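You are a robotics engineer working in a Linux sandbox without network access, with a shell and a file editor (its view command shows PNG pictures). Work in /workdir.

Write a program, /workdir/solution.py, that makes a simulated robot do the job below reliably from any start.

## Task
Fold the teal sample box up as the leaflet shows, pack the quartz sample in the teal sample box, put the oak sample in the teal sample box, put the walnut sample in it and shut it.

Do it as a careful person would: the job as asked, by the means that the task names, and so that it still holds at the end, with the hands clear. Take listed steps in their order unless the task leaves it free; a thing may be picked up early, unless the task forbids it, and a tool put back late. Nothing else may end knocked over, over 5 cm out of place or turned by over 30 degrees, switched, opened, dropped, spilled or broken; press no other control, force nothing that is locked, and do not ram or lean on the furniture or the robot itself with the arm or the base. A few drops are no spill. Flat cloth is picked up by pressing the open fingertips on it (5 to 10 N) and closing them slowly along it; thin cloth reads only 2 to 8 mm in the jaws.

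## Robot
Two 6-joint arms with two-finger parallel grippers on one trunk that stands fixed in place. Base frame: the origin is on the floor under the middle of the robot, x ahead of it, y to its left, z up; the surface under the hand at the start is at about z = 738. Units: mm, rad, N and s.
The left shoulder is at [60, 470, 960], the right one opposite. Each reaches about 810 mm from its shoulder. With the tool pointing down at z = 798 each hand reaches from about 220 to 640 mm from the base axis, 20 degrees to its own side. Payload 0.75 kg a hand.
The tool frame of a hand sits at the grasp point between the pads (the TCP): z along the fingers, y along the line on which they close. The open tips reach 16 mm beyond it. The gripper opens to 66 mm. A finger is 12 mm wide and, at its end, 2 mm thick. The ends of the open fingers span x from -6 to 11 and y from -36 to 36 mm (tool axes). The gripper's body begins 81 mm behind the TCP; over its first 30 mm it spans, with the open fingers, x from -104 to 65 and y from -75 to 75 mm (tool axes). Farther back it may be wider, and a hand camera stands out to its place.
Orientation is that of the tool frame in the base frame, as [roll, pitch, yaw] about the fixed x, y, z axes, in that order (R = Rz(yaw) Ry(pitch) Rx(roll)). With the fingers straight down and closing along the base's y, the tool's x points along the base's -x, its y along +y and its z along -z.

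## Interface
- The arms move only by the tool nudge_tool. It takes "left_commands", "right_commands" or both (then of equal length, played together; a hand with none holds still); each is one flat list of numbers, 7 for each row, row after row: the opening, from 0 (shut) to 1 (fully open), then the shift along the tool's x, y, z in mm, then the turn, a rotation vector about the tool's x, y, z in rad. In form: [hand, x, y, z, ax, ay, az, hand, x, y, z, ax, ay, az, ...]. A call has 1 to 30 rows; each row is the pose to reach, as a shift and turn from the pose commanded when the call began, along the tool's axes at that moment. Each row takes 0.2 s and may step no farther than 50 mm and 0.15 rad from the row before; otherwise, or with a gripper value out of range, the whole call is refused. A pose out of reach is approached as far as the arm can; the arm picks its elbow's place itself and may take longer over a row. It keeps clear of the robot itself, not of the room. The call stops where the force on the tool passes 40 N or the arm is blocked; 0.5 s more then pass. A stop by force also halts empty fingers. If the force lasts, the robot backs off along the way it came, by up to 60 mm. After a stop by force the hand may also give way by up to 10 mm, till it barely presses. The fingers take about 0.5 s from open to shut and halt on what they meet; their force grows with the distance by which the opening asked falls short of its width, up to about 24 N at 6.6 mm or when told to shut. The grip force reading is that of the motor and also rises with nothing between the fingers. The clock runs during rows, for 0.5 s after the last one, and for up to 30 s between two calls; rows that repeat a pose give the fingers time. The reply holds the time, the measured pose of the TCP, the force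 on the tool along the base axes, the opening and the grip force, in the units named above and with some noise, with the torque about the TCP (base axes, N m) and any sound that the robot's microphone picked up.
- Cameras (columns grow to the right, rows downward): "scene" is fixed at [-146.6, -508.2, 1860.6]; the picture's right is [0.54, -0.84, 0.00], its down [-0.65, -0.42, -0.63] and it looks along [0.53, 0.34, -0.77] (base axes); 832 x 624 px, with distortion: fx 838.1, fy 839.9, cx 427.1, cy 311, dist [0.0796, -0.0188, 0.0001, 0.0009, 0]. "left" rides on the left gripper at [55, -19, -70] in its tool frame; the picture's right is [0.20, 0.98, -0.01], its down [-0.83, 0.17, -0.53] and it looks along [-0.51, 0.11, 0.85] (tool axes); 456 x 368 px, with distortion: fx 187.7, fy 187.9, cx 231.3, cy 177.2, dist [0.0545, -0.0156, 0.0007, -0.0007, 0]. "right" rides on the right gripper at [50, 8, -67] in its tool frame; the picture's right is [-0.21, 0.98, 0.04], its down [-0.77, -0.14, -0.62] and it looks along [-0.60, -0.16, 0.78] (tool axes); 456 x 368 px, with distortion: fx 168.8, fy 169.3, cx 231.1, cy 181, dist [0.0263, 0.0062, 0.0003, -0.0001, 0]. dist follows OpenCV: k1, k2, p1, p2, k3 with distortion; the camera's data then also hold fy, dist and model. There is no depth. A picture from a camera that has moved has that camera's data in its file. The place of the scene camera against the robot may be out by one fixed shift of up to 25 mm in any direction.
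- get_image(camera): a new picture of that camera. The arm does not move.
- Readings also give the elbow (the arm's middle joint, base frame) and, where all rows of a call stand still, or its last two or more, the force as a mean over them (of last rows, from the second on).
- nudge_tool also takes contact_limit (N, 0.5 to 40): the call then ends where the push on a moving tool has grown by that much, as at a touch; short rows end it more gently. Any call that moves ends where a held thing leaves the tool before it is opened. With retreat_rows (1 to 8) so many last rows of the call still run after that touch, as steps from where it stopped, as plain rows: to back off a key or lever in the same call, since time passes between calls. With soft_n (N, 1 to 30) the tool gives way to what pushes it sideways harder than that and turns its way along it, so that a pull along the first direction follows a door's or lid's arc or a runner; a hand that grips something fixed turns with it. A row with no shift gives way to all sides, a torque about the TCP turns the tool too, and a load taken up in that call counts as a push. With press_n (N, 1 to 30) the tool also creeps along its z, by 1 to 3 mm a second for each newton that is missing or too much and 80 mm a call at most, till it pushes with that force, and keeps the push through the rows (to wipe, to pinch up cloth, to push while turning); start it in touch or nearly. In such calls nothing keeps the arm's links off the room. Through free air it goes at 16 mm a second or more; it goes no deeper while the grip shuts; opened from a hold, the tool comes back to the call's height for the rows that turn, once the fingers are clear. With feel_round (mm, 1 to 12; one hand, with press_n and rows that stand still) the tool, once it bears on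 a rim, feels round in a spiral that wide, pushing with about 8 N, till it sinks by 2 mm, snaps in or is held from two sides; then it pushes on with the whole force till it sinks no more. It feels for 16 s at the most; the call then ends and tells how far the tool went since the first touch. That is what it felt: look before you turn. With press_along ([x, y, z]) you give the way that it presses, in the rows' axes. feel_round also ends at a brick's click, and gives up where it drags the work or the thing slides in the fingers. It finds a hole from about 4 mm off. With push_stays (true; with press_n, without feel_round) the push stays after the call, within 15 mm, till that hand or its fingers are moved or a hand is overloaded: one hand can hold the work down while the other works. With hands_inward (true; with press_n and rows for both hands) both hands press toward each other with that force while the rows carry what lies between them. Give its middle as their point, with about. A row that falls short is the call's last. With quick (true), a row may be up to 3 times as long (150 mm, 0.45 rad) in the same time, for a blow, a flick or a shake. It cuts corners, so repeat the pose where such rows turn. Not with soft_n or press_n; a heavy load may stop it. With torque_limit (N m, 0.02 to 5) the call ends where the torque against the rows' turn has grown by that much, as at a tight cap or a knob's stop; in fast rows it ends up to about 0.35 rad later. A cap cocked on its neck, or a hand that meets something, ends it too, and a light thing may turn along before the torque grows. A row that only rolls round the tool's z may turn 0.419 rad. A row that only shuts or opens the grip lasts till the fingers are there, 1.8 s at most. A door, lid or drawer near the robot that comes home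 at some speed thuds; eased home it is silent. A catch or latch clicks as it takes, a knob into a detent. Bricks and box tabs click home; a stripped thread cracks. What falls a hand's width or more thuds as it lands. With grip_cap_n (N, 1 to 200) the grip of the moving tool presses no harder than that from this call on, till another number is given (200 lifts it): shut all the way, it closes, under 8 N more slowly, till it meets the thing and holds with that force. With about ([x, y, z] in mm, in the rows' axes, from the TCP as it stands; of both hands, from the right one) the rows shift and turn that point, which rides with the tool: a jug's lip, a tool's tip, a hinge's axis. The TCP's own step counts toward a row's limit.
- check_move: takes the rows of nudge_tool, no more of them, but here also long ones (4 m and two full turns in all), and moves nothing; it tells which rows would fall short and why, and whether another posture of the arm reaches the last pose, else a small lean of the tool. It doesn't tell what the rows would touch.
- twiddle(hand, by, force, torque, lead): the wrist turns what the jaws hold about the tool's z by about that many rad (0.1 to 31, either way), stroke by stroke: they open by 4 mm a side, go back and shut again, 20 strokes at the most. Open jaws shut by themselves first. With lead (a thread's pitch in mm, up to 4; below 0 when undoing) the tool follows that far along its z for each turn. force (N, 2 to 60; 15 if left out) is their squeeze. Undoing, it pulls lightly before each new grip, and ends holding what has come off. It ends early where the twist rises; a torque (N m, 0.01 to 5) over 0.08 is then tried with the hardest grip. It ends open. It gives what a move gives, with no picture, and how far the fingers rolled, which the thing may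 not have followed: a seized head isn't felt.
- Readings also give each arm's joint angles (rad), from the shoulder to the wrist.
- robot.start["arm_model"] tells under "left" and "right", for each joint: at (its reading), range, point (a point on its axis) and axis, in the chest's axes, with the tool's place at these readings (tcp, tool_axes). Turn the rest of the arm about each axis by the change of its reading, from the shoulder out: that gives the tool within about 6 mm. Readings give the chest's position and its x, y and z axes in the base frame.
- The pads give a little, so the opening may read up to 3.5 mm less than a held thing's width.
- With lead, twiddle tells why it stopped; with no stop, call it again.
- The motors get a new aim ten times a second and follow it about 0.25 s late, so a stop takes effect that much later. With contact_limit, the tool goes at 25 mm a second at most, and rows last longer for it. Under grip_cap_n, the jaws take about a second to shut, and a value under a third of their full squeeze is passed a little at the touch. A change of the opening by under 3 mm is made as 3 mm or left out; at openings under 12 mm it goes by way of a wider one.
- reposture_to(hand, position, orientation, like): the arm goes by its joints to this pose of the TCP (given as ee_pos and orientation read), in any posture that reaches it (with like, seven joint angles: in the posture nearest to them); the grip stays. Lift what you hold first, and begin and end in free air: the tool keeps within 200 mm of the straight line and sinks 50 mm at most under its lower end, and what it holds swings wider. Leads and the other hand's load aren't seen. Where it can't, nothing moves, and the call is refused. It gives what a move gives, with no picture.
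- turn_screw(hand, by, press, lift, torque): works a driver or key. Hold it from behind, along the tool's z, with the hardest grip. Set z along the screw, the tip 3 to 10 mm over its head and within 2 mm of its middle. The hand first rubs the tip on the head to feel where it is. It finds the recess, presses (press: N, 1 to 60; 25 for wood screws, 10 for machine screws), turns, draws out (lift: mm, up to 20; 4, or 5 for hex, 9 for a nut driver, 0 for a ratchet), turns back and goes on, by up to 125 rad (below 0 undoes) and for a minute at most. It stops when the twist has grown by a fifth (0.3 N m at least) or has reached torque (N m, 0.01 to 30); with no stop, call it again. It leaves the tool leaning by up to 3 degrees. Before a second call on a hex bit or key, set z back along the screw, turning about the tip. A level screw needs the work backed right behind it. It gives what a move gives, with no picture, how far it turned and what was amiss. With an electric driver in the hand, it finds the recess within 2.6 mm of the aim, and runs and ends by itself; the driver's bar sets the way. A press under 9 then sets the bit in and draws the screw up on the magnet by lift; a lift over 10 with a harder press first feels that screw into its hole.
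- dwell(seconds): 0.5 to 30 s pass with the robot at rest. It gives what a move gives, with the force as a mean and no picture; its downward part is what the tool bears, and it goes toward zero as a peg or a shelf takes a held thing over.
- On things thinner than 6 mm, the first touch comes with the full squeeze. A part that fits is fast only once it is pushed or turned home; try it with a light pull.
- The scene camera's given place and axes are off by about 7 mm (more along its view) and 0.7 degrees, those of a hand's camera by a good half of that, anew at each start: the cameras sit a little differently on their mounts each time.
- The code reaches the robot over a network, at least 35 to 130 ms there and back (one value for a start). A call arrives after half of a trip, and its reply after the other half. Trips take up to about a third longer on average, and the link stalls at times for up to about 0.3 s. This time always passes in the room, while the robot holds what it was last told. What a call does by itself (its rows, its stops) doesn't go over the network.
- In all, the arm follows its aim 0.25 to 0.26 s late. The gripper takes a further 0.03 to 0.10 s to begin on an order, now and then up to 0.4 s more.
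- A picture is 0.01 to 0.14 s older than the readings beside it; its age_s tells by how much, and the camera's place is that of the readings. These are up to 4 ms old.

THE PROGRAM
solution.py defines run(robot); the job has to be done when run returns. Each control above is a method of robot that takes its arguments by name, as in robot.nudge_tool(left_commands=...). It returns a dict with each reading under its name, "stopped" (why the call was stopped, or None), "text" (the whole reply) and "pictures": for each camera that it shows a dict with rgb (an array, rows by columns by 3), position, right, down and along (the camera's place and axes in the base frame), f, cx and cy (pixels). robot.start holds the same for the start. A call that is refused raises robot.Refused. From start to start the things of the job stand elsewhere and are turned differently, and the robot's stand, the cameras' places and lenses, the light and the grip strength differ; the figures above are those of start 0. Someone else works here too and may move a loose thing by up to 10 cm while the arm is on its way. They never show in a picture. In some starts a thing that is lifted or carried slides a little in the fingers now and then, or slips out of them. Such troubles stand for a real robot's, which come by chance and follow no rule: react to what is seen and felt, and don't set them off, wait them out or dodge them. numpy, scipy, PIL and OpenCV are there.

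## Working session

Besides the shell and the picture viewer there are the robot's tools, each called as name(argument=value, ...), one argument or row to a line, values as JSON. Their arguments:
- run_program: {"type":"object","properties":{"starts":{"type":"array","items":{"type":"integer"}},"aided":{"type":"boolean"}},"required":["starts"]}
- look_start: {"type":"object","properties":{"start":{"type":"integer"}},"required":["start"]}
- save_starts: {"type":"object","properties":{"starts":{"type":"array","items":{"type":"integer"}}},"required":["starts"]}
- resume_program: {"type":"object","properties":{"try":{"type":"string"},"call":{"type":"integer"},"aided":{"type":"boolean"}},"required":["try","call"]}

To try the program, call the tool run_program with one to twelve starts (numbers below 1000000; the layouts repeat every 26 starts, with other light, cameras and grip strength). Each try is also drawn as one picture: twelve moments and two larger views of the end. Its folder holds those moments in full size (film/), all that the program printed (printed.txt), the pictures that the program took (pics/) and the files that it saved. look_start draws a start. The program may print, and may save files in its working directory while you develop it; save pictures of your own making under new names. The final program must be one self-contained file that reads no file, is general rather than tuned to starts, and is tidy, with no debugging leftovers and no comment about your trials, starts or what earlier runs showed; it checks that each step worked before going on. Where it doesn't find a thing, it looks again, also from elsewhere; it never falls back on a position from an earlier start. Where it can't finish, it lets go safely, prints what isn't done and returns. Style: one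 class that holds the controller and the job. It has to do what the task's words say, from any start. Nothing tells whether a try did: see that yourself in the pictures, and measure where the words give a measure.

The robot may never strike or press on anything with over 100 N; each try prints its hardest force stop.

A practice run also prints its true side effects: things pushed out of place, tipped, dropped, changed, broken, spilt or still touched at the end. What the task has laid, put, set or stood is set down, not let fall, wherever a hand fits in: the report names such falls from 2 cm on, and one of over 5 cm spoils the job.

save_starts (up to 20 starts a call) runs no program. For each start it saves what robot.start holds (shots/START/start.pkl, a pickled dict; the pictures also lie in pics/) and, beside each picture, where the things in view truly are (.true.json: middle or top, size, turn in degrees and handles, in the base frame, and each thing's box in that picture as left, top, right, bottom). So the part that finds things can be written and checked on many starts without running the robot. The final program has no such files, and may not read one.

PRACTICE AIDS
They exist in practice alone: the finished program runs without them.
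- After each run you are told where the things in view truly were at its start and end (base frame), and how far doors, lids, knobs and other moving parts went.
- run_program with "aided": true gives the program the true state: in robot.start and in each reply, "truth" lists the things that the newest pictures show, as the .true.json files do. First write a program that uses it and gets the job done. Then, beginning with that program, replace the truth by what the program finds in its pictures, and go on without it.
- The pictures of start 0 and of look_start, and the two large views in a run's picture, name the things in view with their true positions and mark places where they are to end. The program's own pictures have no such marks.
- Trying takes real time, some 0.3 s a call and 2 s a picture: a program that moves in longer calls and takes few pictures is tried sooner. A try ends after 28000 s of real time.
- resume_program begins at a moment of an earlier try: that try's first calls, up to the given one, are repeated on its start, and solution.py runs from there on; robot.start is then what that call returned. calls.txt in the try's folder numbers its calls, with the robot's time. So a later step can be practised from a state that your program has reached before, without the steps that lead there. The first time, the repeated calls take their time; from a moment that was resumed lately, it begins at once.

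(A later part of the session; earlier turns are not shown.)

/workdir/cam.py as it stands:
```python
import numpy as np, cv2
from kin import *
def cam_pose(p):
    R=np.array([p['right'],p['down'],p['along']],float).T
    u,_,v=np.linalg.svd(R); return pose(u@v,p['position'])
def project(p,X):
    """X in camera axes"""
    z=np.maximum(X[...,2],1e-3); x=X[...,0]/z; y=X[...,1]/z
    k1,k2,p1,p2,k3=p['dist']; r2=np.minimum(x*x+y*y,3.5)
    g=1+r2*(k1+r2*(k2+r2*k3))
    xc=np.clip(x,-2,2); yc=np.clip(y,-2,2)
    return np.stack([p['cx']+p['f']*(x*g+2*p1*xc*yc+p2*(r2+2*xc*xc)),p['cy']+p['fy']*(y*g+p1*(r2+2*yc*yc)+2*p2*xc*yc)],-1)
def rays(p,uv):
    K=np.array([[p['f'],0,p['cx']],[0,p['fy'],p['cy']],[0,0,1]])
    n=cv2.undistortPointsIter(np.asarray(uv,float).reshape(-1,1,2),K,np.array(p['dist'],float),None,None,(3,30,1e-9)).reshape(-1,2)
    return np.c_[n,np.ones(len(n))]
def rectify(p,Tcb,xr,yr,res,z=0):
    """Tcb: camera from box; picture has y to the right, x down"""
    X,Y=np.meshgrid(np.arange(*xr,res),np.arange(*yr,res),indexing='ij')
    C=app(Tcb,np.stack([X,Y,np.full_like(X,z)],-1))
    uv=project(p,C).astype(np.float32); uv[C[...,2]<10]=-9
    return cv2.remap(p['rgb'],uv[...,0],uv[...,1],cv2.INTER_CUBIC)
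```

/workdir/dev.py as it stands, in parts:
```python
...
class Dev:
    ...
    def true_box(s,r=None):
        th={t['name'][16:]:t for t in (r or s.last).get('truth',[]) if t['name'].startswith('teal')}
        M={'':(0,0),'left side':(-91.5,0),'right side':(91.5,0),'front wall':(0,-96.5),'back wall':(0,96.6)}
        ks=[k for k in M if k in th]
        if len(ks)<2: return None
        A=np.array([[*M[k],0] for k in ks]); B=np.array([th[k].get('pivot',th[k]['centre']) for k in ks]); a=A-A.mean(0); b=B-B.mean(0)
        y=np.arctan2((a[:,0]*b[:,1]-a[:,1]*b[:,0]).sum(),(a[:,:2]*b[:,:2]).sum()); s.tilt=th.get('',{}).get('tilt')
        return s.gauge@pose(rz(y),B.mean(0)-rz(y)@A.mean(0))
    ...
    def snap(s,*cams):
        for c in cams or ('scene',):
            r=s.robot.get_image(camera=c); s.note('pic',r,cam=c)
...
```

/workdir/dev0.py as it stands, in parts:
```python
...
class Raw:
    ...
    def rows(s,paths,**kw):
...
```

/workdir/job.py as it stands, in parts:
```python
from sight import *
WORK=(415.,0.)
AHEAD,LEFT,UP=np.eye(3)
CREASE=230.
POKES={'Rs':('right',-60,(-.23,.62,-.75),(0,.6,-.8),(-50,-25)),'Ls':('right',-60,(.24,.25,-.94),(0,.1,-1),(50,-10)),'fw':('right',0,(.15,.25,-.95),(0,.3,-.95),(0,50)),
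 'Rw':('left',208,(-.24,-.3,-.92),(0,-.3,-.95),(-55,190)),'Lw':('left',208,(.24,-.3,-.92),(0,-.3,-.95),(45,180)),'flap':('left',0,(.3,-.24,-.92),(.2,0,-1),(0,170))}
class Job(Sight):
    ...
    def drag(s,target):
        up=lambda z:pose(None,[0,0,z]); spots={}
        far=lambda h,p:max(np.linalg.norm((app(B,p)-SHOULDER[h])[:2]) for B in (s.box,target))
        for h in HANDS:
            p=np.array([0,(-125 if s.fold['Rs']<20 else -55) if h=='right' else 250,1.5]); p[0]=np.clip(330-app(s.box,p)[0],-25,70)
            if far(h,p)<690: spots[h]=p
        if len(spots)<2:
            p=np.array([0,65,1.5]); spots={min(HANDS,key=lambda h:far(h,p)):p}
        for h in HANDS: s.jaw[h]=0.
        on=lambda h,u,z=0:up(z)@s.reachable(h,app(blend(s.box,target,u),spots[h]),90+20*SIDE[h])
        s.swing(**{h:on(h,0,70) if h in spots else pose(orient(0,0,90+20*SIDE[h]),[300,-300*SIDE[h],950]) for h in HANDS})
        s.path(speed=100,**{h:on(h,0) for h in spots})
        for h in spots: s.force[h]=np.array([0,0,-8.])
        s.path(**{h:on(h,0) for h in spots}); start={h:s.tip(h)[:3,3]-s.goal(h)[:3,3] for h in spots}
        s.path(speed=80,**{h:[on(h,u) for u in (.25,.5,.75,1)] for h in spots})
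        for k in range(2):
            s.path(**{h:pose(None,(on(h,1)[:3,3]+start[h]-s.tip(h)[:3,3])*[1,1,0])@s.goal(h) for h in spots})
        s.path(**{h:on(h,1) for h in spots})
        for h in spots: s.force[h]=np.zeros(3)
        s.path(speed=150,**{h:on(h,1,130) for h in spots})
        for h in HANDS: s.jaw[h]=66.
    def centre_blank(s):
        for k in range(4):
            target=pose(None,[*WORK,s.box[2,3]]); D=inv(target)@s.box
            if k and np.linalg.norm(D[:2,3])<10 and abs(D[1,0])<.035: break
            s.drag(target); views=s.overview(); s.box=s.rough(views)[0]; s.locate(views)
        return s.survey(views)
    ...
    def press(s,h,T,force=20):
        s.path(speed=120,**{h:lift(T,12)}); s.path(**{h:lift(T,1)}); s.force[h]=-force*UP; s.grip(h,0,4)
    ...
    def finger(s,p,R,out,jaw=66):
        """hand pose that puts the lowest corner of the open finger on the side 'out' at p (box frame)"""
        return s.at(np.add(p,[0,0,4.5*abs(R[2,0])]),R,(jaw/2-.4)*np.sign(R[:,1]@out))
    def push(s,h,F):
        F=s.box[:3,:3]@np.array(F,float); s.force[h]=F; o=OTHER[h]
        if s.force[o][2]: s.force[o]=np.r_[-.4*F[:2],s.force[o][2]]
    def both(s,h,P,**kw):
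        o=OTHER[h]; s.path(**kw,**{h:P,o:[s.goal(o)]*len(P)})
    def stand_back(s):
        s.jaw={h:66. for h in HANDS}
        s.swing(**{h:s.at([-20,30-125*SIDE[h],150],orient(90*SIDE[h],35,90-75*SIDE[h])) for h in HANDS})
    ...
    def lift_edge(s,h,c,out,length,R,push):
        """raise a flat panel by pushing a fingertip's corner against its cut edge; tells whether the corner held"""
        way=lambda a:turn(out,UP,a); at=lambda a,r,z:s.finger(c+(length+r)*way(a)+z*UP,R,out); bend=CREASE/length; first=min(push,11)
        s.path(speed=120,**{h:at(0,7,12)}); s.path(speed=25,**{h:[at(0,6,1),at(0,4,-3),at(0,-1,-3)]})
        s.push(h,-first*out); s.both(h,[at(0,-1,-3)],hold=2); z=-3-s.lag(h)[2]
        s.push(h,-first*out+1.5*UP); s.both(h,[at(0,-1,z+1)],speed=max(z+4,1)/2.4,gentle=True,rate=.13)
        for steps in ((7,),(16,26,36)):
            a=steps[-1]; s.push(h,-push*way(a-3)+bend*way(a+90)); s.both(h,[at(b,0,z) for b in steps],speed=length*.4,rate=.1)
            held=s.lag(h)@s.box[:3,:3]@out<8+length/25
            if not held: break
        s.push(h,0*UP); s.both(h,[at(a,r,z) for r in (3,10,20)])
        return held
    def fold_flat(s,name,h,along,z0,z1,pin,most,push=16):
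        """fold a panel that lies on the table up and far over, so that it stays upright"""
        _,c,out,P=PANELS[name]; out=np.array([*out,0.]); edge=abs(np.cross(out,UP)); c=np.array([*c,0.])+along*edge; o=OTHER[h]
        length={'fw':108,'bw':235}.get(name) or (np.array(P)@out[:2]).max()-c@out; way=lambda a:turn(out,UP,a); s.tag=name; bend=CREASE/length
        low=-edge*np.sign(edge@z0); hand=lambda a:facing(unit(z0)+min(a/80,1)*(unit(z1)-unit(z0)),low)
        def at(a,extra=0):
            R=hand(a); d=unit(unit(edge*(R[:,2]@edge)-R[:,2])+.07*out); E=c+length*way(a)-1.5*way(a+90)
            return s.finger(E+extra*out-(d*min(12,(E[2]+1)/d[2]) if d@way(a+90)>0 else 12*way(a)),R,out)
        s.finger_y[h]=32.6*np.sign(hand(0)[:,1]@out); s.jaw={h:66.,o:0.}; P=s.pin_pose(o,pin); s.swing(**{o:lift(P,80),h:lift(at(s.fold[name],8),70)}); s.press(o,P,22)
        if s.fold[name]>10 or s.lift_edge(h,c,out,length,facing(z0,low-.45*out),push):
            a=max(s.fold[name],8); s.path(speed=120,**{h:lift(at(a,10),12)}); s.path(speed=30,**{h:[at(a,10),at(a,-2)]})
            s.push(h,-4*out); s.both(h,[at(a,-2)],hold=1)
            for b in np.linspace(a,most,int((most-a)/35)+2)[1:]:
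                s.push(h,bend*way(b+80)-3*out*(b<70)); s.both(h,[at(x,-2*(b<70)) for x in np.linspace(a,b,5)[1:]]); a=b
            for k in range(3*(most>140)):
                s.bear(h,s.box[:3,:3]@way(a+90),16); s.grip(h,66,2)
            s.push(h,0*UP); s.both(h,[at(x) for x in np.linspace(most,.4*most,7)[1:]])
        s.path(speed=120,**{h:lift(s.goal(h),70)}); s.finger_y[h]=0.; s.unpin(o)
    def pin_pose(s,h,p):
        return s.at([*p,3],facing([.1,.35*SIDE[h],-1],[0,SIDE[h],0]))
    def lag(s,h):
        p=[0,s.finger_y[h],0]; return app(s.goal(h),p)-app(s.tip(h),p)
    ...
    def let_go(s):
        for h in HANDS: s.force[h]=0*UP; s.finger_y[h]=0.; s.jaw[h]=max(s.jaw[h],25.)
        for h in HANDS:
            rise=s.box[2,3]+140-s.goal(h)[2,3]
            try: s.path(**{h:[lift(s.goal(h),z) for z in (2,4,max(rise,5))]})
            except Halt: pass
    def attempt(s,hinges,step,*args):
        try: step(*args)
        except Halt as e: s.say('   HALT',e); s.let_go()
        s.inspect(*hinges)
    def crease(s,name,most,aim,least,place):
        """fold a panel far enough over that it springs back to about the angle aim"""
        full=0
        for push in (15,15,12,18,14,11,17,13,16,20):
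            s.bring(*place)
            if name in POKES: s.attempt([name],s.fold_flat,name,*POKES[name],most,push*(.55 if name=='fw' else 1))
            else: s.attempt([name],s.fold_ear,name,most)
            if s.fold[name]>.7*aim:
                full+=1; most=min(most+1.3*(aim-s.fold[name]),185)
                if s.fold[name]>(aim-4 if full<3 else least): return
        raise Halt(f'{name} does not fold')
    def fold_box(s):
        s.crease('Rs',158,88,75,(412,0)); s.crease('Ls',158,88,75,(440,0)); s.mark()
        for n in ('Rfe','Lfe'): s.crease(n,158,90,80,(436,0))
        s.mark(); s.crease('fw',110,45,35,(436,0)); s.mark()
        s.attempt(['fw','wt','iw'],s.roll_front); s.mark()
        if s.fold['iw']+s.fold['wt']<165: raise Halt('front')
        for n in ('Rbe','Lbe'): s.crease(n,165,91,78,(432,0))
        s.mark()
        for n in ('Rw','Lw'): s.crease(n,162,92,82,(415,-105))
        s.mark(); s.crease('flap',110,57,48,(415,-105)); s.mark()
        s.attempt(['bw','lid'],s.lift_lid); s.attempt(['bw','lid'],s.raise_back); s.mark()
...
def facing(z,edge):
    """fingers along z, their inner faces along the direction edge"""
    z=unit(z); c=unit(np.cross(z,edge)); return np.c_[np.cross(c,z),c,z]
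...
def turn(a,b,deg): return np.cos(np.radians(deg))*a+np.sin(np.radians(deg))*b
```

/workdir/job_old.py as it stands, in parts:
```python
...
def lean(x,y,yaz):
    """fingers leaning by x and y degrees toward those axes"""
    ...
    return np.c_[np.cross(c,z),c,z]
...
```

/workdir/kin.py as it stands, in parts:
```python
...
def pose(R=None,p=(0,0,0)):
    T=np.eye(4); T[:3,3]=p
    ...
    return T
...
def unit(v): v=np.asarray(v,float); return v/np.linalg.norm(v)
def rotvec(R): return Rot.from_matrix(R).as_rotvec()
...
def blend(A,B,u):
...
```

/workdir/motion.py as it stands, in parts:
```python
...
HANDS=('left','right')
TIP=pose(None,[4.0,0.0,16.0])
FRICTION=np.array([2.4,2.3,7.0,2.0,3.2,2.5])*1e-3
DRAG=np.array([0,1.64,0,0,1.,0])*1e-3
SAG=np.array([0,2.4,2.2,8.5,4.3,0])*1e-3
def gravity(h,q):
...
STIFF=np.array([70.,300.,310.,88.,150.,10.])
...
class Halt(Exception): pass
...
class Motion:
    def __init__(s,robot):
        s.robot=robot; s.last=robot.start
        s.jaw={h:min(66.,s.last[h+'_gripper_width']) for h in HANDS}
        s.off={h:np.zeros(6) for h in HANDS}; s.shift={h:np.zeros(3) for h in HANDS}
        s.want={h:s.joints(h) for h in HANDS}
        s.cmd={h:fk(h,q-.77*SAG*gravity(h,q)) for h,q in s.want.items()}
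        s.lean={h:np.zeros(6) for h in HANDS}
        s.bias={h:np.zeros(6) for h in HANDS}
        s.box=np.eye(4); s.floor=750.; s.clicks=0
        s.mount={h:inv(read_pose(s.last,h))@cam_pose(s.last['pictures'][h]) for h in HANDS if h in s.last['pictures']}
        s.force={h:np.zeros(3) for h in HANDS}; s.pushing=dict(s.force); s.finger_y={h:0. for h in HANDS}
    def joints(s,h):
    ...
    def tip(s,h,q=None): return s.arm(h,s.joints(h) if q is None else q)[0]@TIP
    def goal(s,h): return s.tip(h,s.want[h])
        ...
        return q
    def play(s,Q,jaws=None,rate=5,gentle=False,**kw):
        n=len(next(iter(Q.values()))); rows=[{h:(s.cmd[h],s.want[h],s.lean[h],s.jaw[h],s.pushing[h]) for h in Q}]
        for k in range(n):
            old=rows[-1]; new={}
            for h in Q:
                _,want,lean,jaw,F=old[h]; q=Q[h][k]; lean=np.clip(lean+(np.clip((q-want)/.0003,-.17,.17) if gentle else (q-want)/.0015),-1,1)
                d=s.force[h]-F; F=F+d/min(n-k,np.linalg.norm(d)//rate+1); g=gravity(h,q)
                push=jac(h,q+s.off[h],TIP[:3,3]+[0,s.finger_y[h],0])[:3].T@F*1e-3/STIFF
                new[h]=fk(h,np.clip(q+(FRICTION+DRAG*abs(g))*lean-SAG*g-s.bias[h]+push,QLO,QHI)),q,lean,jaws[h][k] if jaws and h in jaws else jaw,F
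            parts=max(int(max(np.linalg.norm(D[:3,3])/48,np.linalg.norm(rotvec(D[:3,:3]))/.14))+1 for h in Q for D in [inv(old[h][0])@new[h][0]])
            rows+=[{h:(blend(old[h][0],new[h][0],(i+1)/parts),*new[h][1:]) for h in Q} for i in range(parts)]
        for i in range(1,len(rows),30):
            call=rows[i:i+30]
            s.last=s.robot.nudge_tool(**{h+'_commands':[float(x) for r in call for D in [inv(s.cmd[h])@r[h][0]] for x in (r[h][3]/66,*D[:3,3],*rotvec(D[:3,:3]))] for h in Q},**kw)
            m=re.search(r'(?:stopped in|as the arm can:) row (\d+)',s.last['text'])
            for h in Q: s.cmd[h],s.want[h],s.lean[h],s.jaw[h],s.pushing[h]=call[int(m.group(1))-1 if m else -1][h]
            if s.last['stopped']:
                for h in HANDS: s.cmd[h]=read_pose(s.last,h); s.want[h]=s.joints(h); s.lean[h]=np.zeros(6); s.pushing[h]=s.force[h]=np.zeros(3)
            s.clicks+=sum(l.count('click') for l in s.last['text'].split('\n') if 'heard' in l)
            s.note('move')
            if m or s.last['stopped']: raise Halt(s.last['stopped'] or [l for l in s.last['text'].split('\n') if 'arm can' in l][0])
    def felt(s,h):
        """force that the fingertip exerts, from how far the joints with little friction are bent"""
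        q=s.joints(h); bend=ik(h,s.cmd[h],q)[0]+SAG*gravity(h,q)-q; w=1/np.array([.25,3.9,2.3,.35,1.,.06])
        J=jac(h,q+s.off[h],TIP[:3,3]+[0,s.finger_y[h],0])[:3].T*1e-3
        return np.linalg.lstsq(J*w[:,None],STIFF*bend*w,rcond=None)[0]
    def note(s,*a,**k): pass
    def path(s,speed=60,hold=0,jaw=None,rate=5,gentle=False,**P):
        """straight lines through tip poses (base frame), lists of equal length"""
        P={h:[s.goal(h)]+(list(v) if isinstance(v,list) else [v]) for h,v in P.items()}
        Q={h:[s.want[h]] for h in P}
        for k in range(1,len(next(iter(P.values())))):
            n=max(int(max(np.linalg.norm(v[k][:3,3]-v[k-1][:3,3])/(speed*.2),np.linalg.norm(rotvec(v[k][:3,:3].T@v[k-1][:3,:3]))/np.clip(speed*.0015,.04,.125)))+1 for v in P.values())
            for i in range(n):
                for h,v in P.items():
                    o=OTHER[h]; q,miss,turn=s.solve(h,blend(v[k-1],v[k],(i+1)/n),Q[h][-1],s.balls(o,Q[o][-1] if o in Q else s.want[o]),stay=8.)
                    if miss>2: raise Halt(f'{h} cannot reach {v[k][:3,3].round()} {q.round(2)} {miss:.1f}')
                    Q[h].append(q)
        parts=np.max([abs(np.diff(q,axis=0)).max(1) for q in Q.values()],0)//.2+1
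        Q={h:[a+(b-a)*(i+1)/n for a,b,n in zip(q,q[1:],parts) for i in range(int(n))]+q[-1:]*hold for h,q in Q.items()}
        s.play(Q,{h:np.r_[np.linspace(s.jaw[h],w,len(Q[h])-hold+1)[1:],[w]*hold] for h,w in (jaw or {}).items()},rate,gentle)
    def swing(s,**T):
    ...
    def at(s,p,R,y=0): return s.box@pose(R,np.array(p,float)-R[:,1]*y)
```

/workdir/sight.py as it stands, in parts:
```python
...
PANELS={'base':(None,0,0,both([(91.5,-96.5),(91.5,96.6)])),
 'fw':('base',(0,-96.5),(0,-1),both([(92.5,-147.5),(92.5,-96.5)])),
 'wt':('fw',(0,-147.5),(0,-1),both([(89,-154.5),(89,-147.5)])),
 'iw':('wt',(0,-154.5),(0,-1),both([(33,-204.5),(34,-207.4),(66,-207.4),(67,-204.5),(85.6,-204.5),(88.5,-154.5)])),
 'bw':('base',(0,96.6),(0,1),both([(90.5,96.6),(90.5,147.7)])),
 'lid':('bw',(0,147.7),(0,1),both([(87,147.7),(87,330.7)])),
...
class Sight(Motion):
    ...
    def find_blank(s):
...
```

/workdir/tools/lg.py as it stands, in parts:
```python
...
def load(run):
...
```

```bash
cd /workdir && python3 - <<'E'
t=open('motion.py').read()
i=t.index('    def play'); j=t.index('    def felt')
t=t[:i]+'''    def command(s,h,q,lean,F):
        """the pose to ask for so that the soft joints come to q and push with the force F"""
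        g=gravity(h,q); push=jac(h,q+s.off[h],TIP[:3,3]+[0,s.finger_y[h],0])[:3].T@F*1e-3/STIFF
        return fk(h,np.clip(q+(FRICTION+DRAG*abs(g))*lean-SAG*g-s.bias[h]+push,QLO,QHI))
    def adopt(s,h):
        q=s.want[h]=s.joints(h); s.cmd[h]=fk(h,q-.75*SAG*gravity(h,q)); s.lean[h]=np.zeros(6); s.pushing[h]=np.zeros(3)
    def play(s,Q,jaws=None,rate=5,gentle=False,later=False,**kw):
        n=len(next(iter(Q.values())))
        for k in range(n):
            row={}
            for h in Q:
                q=Q[h][k]; step=q-s.want[h]; d=s.force[h]-s.pushing[h]
                s.lean[h]=np.clip(s.lean[h]+(np.clip(step/.0003,-.17,.17) if gentle else step/.0015),-1,1)
                s.pushing[h]=s.pushing[h]+d/min(n-k,np.linalg.norm(d)//rate+1); s.want[h]=q
                if jaws and h in jaws: s.jaw[h]=jaws[h][k]
                row[h]=s.command(h,q,s.lean[h],s.pushing[h]),s.jaw[h]
            s.rows.append(row)
        if not later: s.send(**kw)
    def send(s,**kw):
        rows,s.rows=s.rows,[]; slips=0
        while rows:
            fine=[{h:(s.cmd[h],0) for h in rows[0]}]
            for new in rows:
                old=fine[-1]; n=max(int(max(np.linalg.norm(D[:3,3])/48,np.linalg.norm(rotvec(D[:3,:3]))/.14))+1 for h in new for D in [inv(old[h][0])@new[h][0]])
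                fine+=[{h:(blend(old[h][0],T,(i+1)/n),w) for h,(T,w) in new.items()} for i in range(n)]
            call=fine[1:31]
            s.last=s.robot.nudge_tool(**{h+'_commands':[float(x) for r in call for D in [inv(s.cmd[h])@r[h][0]] for x in (r[h][1]/66,*D[:3,3],*rotvec(D[:3,:3]))] for h in call[0]},**kw)
            text,stop=s.last['text'],s.last['stopped']; m=re.search(r'stopped in row (\\d+)',text) or re.search(r'arm can: row (\\d+)',text); done=int(m.group(1)) if m else len(call)
            s.clicks+=sum(l.count('click') for l in text.split('\\n') if 'heard' in l)
            for h in call[0]:
                s.cmd[h]=fine[done][h][0]
                if stop: q=s.joints(h); s.cmd[h]=fk(h,q-.75*SAG*gravity(h,q))
            s.note('move'); rows=fine[done+1:]
            if stop and 'left the tool' in stop and not s.carrying and slips<5: rows=rows or fine[-1:]; slips+=1
            elif m or stop:
                for h in call[0]: s.want[h]=s.joints(h)
                raise Halt(stop or [l for l in text.split('\\n') if 'arm can' in l][0])
    def resync(s):
        """in free air, take the commanded poses from where the hands are"""
        for h in HANDS: s.want[h]=s.joints(h); s.cmd[h]=s.command(h,s.want[h],s.lean[h],s.pushing[h])
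'''+t[j:]
i=t.index('    def adopt'); j=t.index('    def play'); t=t[:i]+t[j:]
t=t.replace("s.clicks=0","s.clicks=0; s.rows=[]; s.carrying=False")
t=t.replace("rate=5,gentle=False,**P)","rate=5,gentle=False,later=False,**P)").replace(".items()},rate,gentle)",".items()},rate,gentle,later)")
open('motion.py','w').write(t)
t=open('job.py').read()
i=t.index("        for h in spots: s.force[h]=np.array([0,0,-8.])"); j=t.index("        for h in HANDS: s.jaw[h]=66.")
t=t[:i]+'''        for h in spots: s.force[h]=-13*UP
        s.path(hold=2,**{h:on(h,0) for h in spots}); end={h:(on(h,1)+s.tip(h)-s.goal(h))[:3,3] for h in spots}
        short=lambda h:(end[h]-s.tip(h)[:3,3])*[1,1,0]
        for h in spots: s.force[h]=-13*UP+3*short(h)/(np.linalg.norm(short(h))+4)
        s.path(speed=80,**{h:[on(h,u) for u in (.25,.5,.75,1)] for h in spots})
        for k in range(6):
            if max(np.linalg.norm(short(h)) for h in spots)<3: break
            for h in spots: s.force[h]=s.force[h]+3*short(h)/(np.linalg.norm(short(h))+7)
            s.path(hold=1,**{h:on(h,1) for h in spots})
        for h in spots: s.force[h]=np.zeros(3)
        s.path(hold=2,**{h:on(h,1) for h in spots})
        s.path(speed=150,**{h:on(h,1,130) for h in spots})
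'''+t[j:]
t=t.replace("if k and np.linalg.norm(D[:2,3])<10 and abs(D[1,0])<.035: break","if k and abs(D[0,3])<7 and abs(D[1,3])<12 and abs(D[1,0])<.035: break")
i=t.index("        way=lambda a:turn(out,UP,a); at=lambda a,r,z"); j=t.index("    def fold_flat")
t=t[:i]+'''        way=lambda a:turn(out,UP,a); at=lambda a,r,z:s.finger(c+(length+r)*way(a)+z*UP,R,out); first=min(push,11)
        s.path(speed=120,later=True,**{h:at(0,7,12)}); s.path(speed=25,**{h:[at(0,6,1),at(0,4,-3),at(0,-1,-3)]})
        s.push(h,-first*out); s.both(h,[at(0,-1,-3)],hold=2); z=-3-s.lag(h)[2]
        radial=3*s.box[:3,:3].T@unit((s.goal(h)[:3,3]-SHOULDER[h])*[1,1,0])
        s.push(h,-first*out+1.5*UP+radial); s.both(h,[at(0,-1,z+1)],speed=max(z+4,1)/2.4,gentle=True,rate=.13)
        held=lambda:s.lag(h)@s.box[:3,:3]@out<8+length/25; a=0
        if held():
            for a,bend,speed in ((6,200,.17),(15,380,.3),(32,300,.4)):
                s.push(h,-push*way(a-3)+bend/length*way(a+90)+radial); s.both(h,[at(a,-1,z)],speed=length*speed,rate=.1,later=a<32)
        good=held(); s.push(h,0*UP); s.both(h,[at(a,r,z) for r in (3,10,20)])
        return good
'''+t[j:]
t=t.replace("WORK=(415.,0.)","WORK=(419.,0.)").replace("'Ls':('right',-60,(.24,.25,-.94),(0,.1,-1),(50,-10))","'Ls':('right',10,(.22,.2,-.95),(0,.15,-1),(55,18))").replace("(0,.6,-.8),(-50,-25))","(0,.6,-.8),(-45,-48))")
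t=t.replace("s.at([*p,3],facing([.1,.35*SIDE[h],-1],[0,SIDE[h],0]))","s.at([*p,4],facing([.05,.55*SIDE[h],-1],[0,-SIDE[h],0]) if p[0] and p[1]<100 else facing([.1,.35*SIDE[h],-1],[0,SIDE[h],0]))")
t=t.replace("s.press(o,P,22)","s.press(o,P,26)")
t=t.replace("            except Halt: pass\n","            except Halt: pass\n        s.resync()\n")
t=t.replace("for push in (15,15,12,18,14,11,17,13,16,20):","for push in (1,1,.85,1.05,.9,.7,1,.8,1.05,1):").replace("push*(.55 if name=='fw' else 1)","push*{'fw':14,'Ls':18}.get(name,21)")
t=t.replace("s.crease('Rs',158,88,75,(412,0)); s.crease('Ls',158,88,75,(440,0))","s.crease('Rs',166,90,75,WORK); s.crease('Ls',166,90,75,WORK)").replace("(436,0)","WORK").replace("(432,0)","WORK").replace("s.crease(n,158,90,80","s.crease(n,168,90,80").replace("s.crease(n,165,91,78","s.crease(n,170,91,78")
open('job.py','w').write(t)
E
cat > solution.py <<'E'
import sys; sys.path.insert(0,'/workdir')
from dev import *
@guarded
def run(s):
    s.quiet=2
    s.find_blank(); s.centre_blank(); s.snap('scene'); s.gauge=s.box@inv(s.true_box()); s.mark()
    s.fold_box(); s.attempt(['bw','lid','flap'],s.shut_lid); s.mark()
E
cat > tools/dry.py <<'E'
# dry.py: run solution-like steps against an ideal robot, to catch exceptions and reach problems
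from off import *
import motion
class Ideal:
    def __init__(s,start):
        s.start=start; s.r=dict(start); s.job=None
    def nudge_tool(s,**k):
        j=s.job; r=dict(s.r,text='',stopped=None)
        for h in HANDS:
            q=j.want[h]; T=fk(h,q); r[h+'_joint angles']=list(np.insert(q,2,0)); r[h+'_ee_pos']=list(T[:3,3]); r[h+'_orientation']=list(Rot.from_matrix(T[:3,:3]).as_euler('xyz')); r[h+'_gripper_width']=j.jaw[h]
        s.n=getattr(s,'n',0)+1; s.rows=getattr(s,'rows',0)+len(next(iter(k.values())))//7
        return r
class D(Job):
    def say(s,*a): print(s.tag,*a)
    def mark(s): print(s.tag,'calls',s.robot.n,'rows',s.robot.rows)
    def inspect(s,*hinges):
        s.stand_back()
        for n in hinges: s.fold[n]={'flap':57,'fw':50,'bw':25,'lid':3}.get(n,90)
    def drag(s,target): super().drag(target); s.box=target
def make(k=0):
    R=Ideal(pickle.load(open(f'/workdir/shots/{k}/start.pkl','rb'))); s=R.job=D(R); s.fold={n:0. for n in PANELS}; s.box=pose(None,[*WORK,740]); s.floor=748; s.tag=''; return s
if __name__=='__main__':
    s=make(); s.stand_back(); s.fold_box(); s.attempt([],s.shut_lid); s.mark()
E
cd tools; time python3 dry.py
```

```text
Ls calls 56 rows 423
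Lfe calls 76 rows 602
fw calls 96 rows 747
roll calls 141 rows 981
Lbe calls 161 rows 1159
Lw calls 222 rows 1603
flap calls 242 rows 1731
bw calls 274 rows 2040
shut calls 285 rows 2131
shut calls 304 rows 2244
real	0m3.168s
user	0m3.331s
sys	0m0.088s
```

```bash
cd /workdir && ls && wc -l *.py && cat solution.py
```

```text
__pycache__
cam.py
dev.py
dev0.py
job.py
job_064.py
job_old.py
kin.py
motion.py
pics
runs
shots
sight.py
solution.py
start0
tools
v.sh
va.sh
vf.sh
   22 cam.py
   72 dev.py
   25 dev0.py
  209 job.py
  164 job_064.py
   73 job_old.py
   47 kin.py
  163 motion.py
  125 sight.py
    7 solution.py
  907 total
import sys; sys.path.insert(0,'/workdir')
from dev import *
@guarded
def run(s):
    s.quiet=2
    s.find_blank(); s.centre_blank(); s.snap('scene'); s.gauge=s.box@inv(s.true_box()); s.mark()
    s.fold_box(); s.attempt(['bw','lid','flap'],s.shut_lid); s.mark()
```

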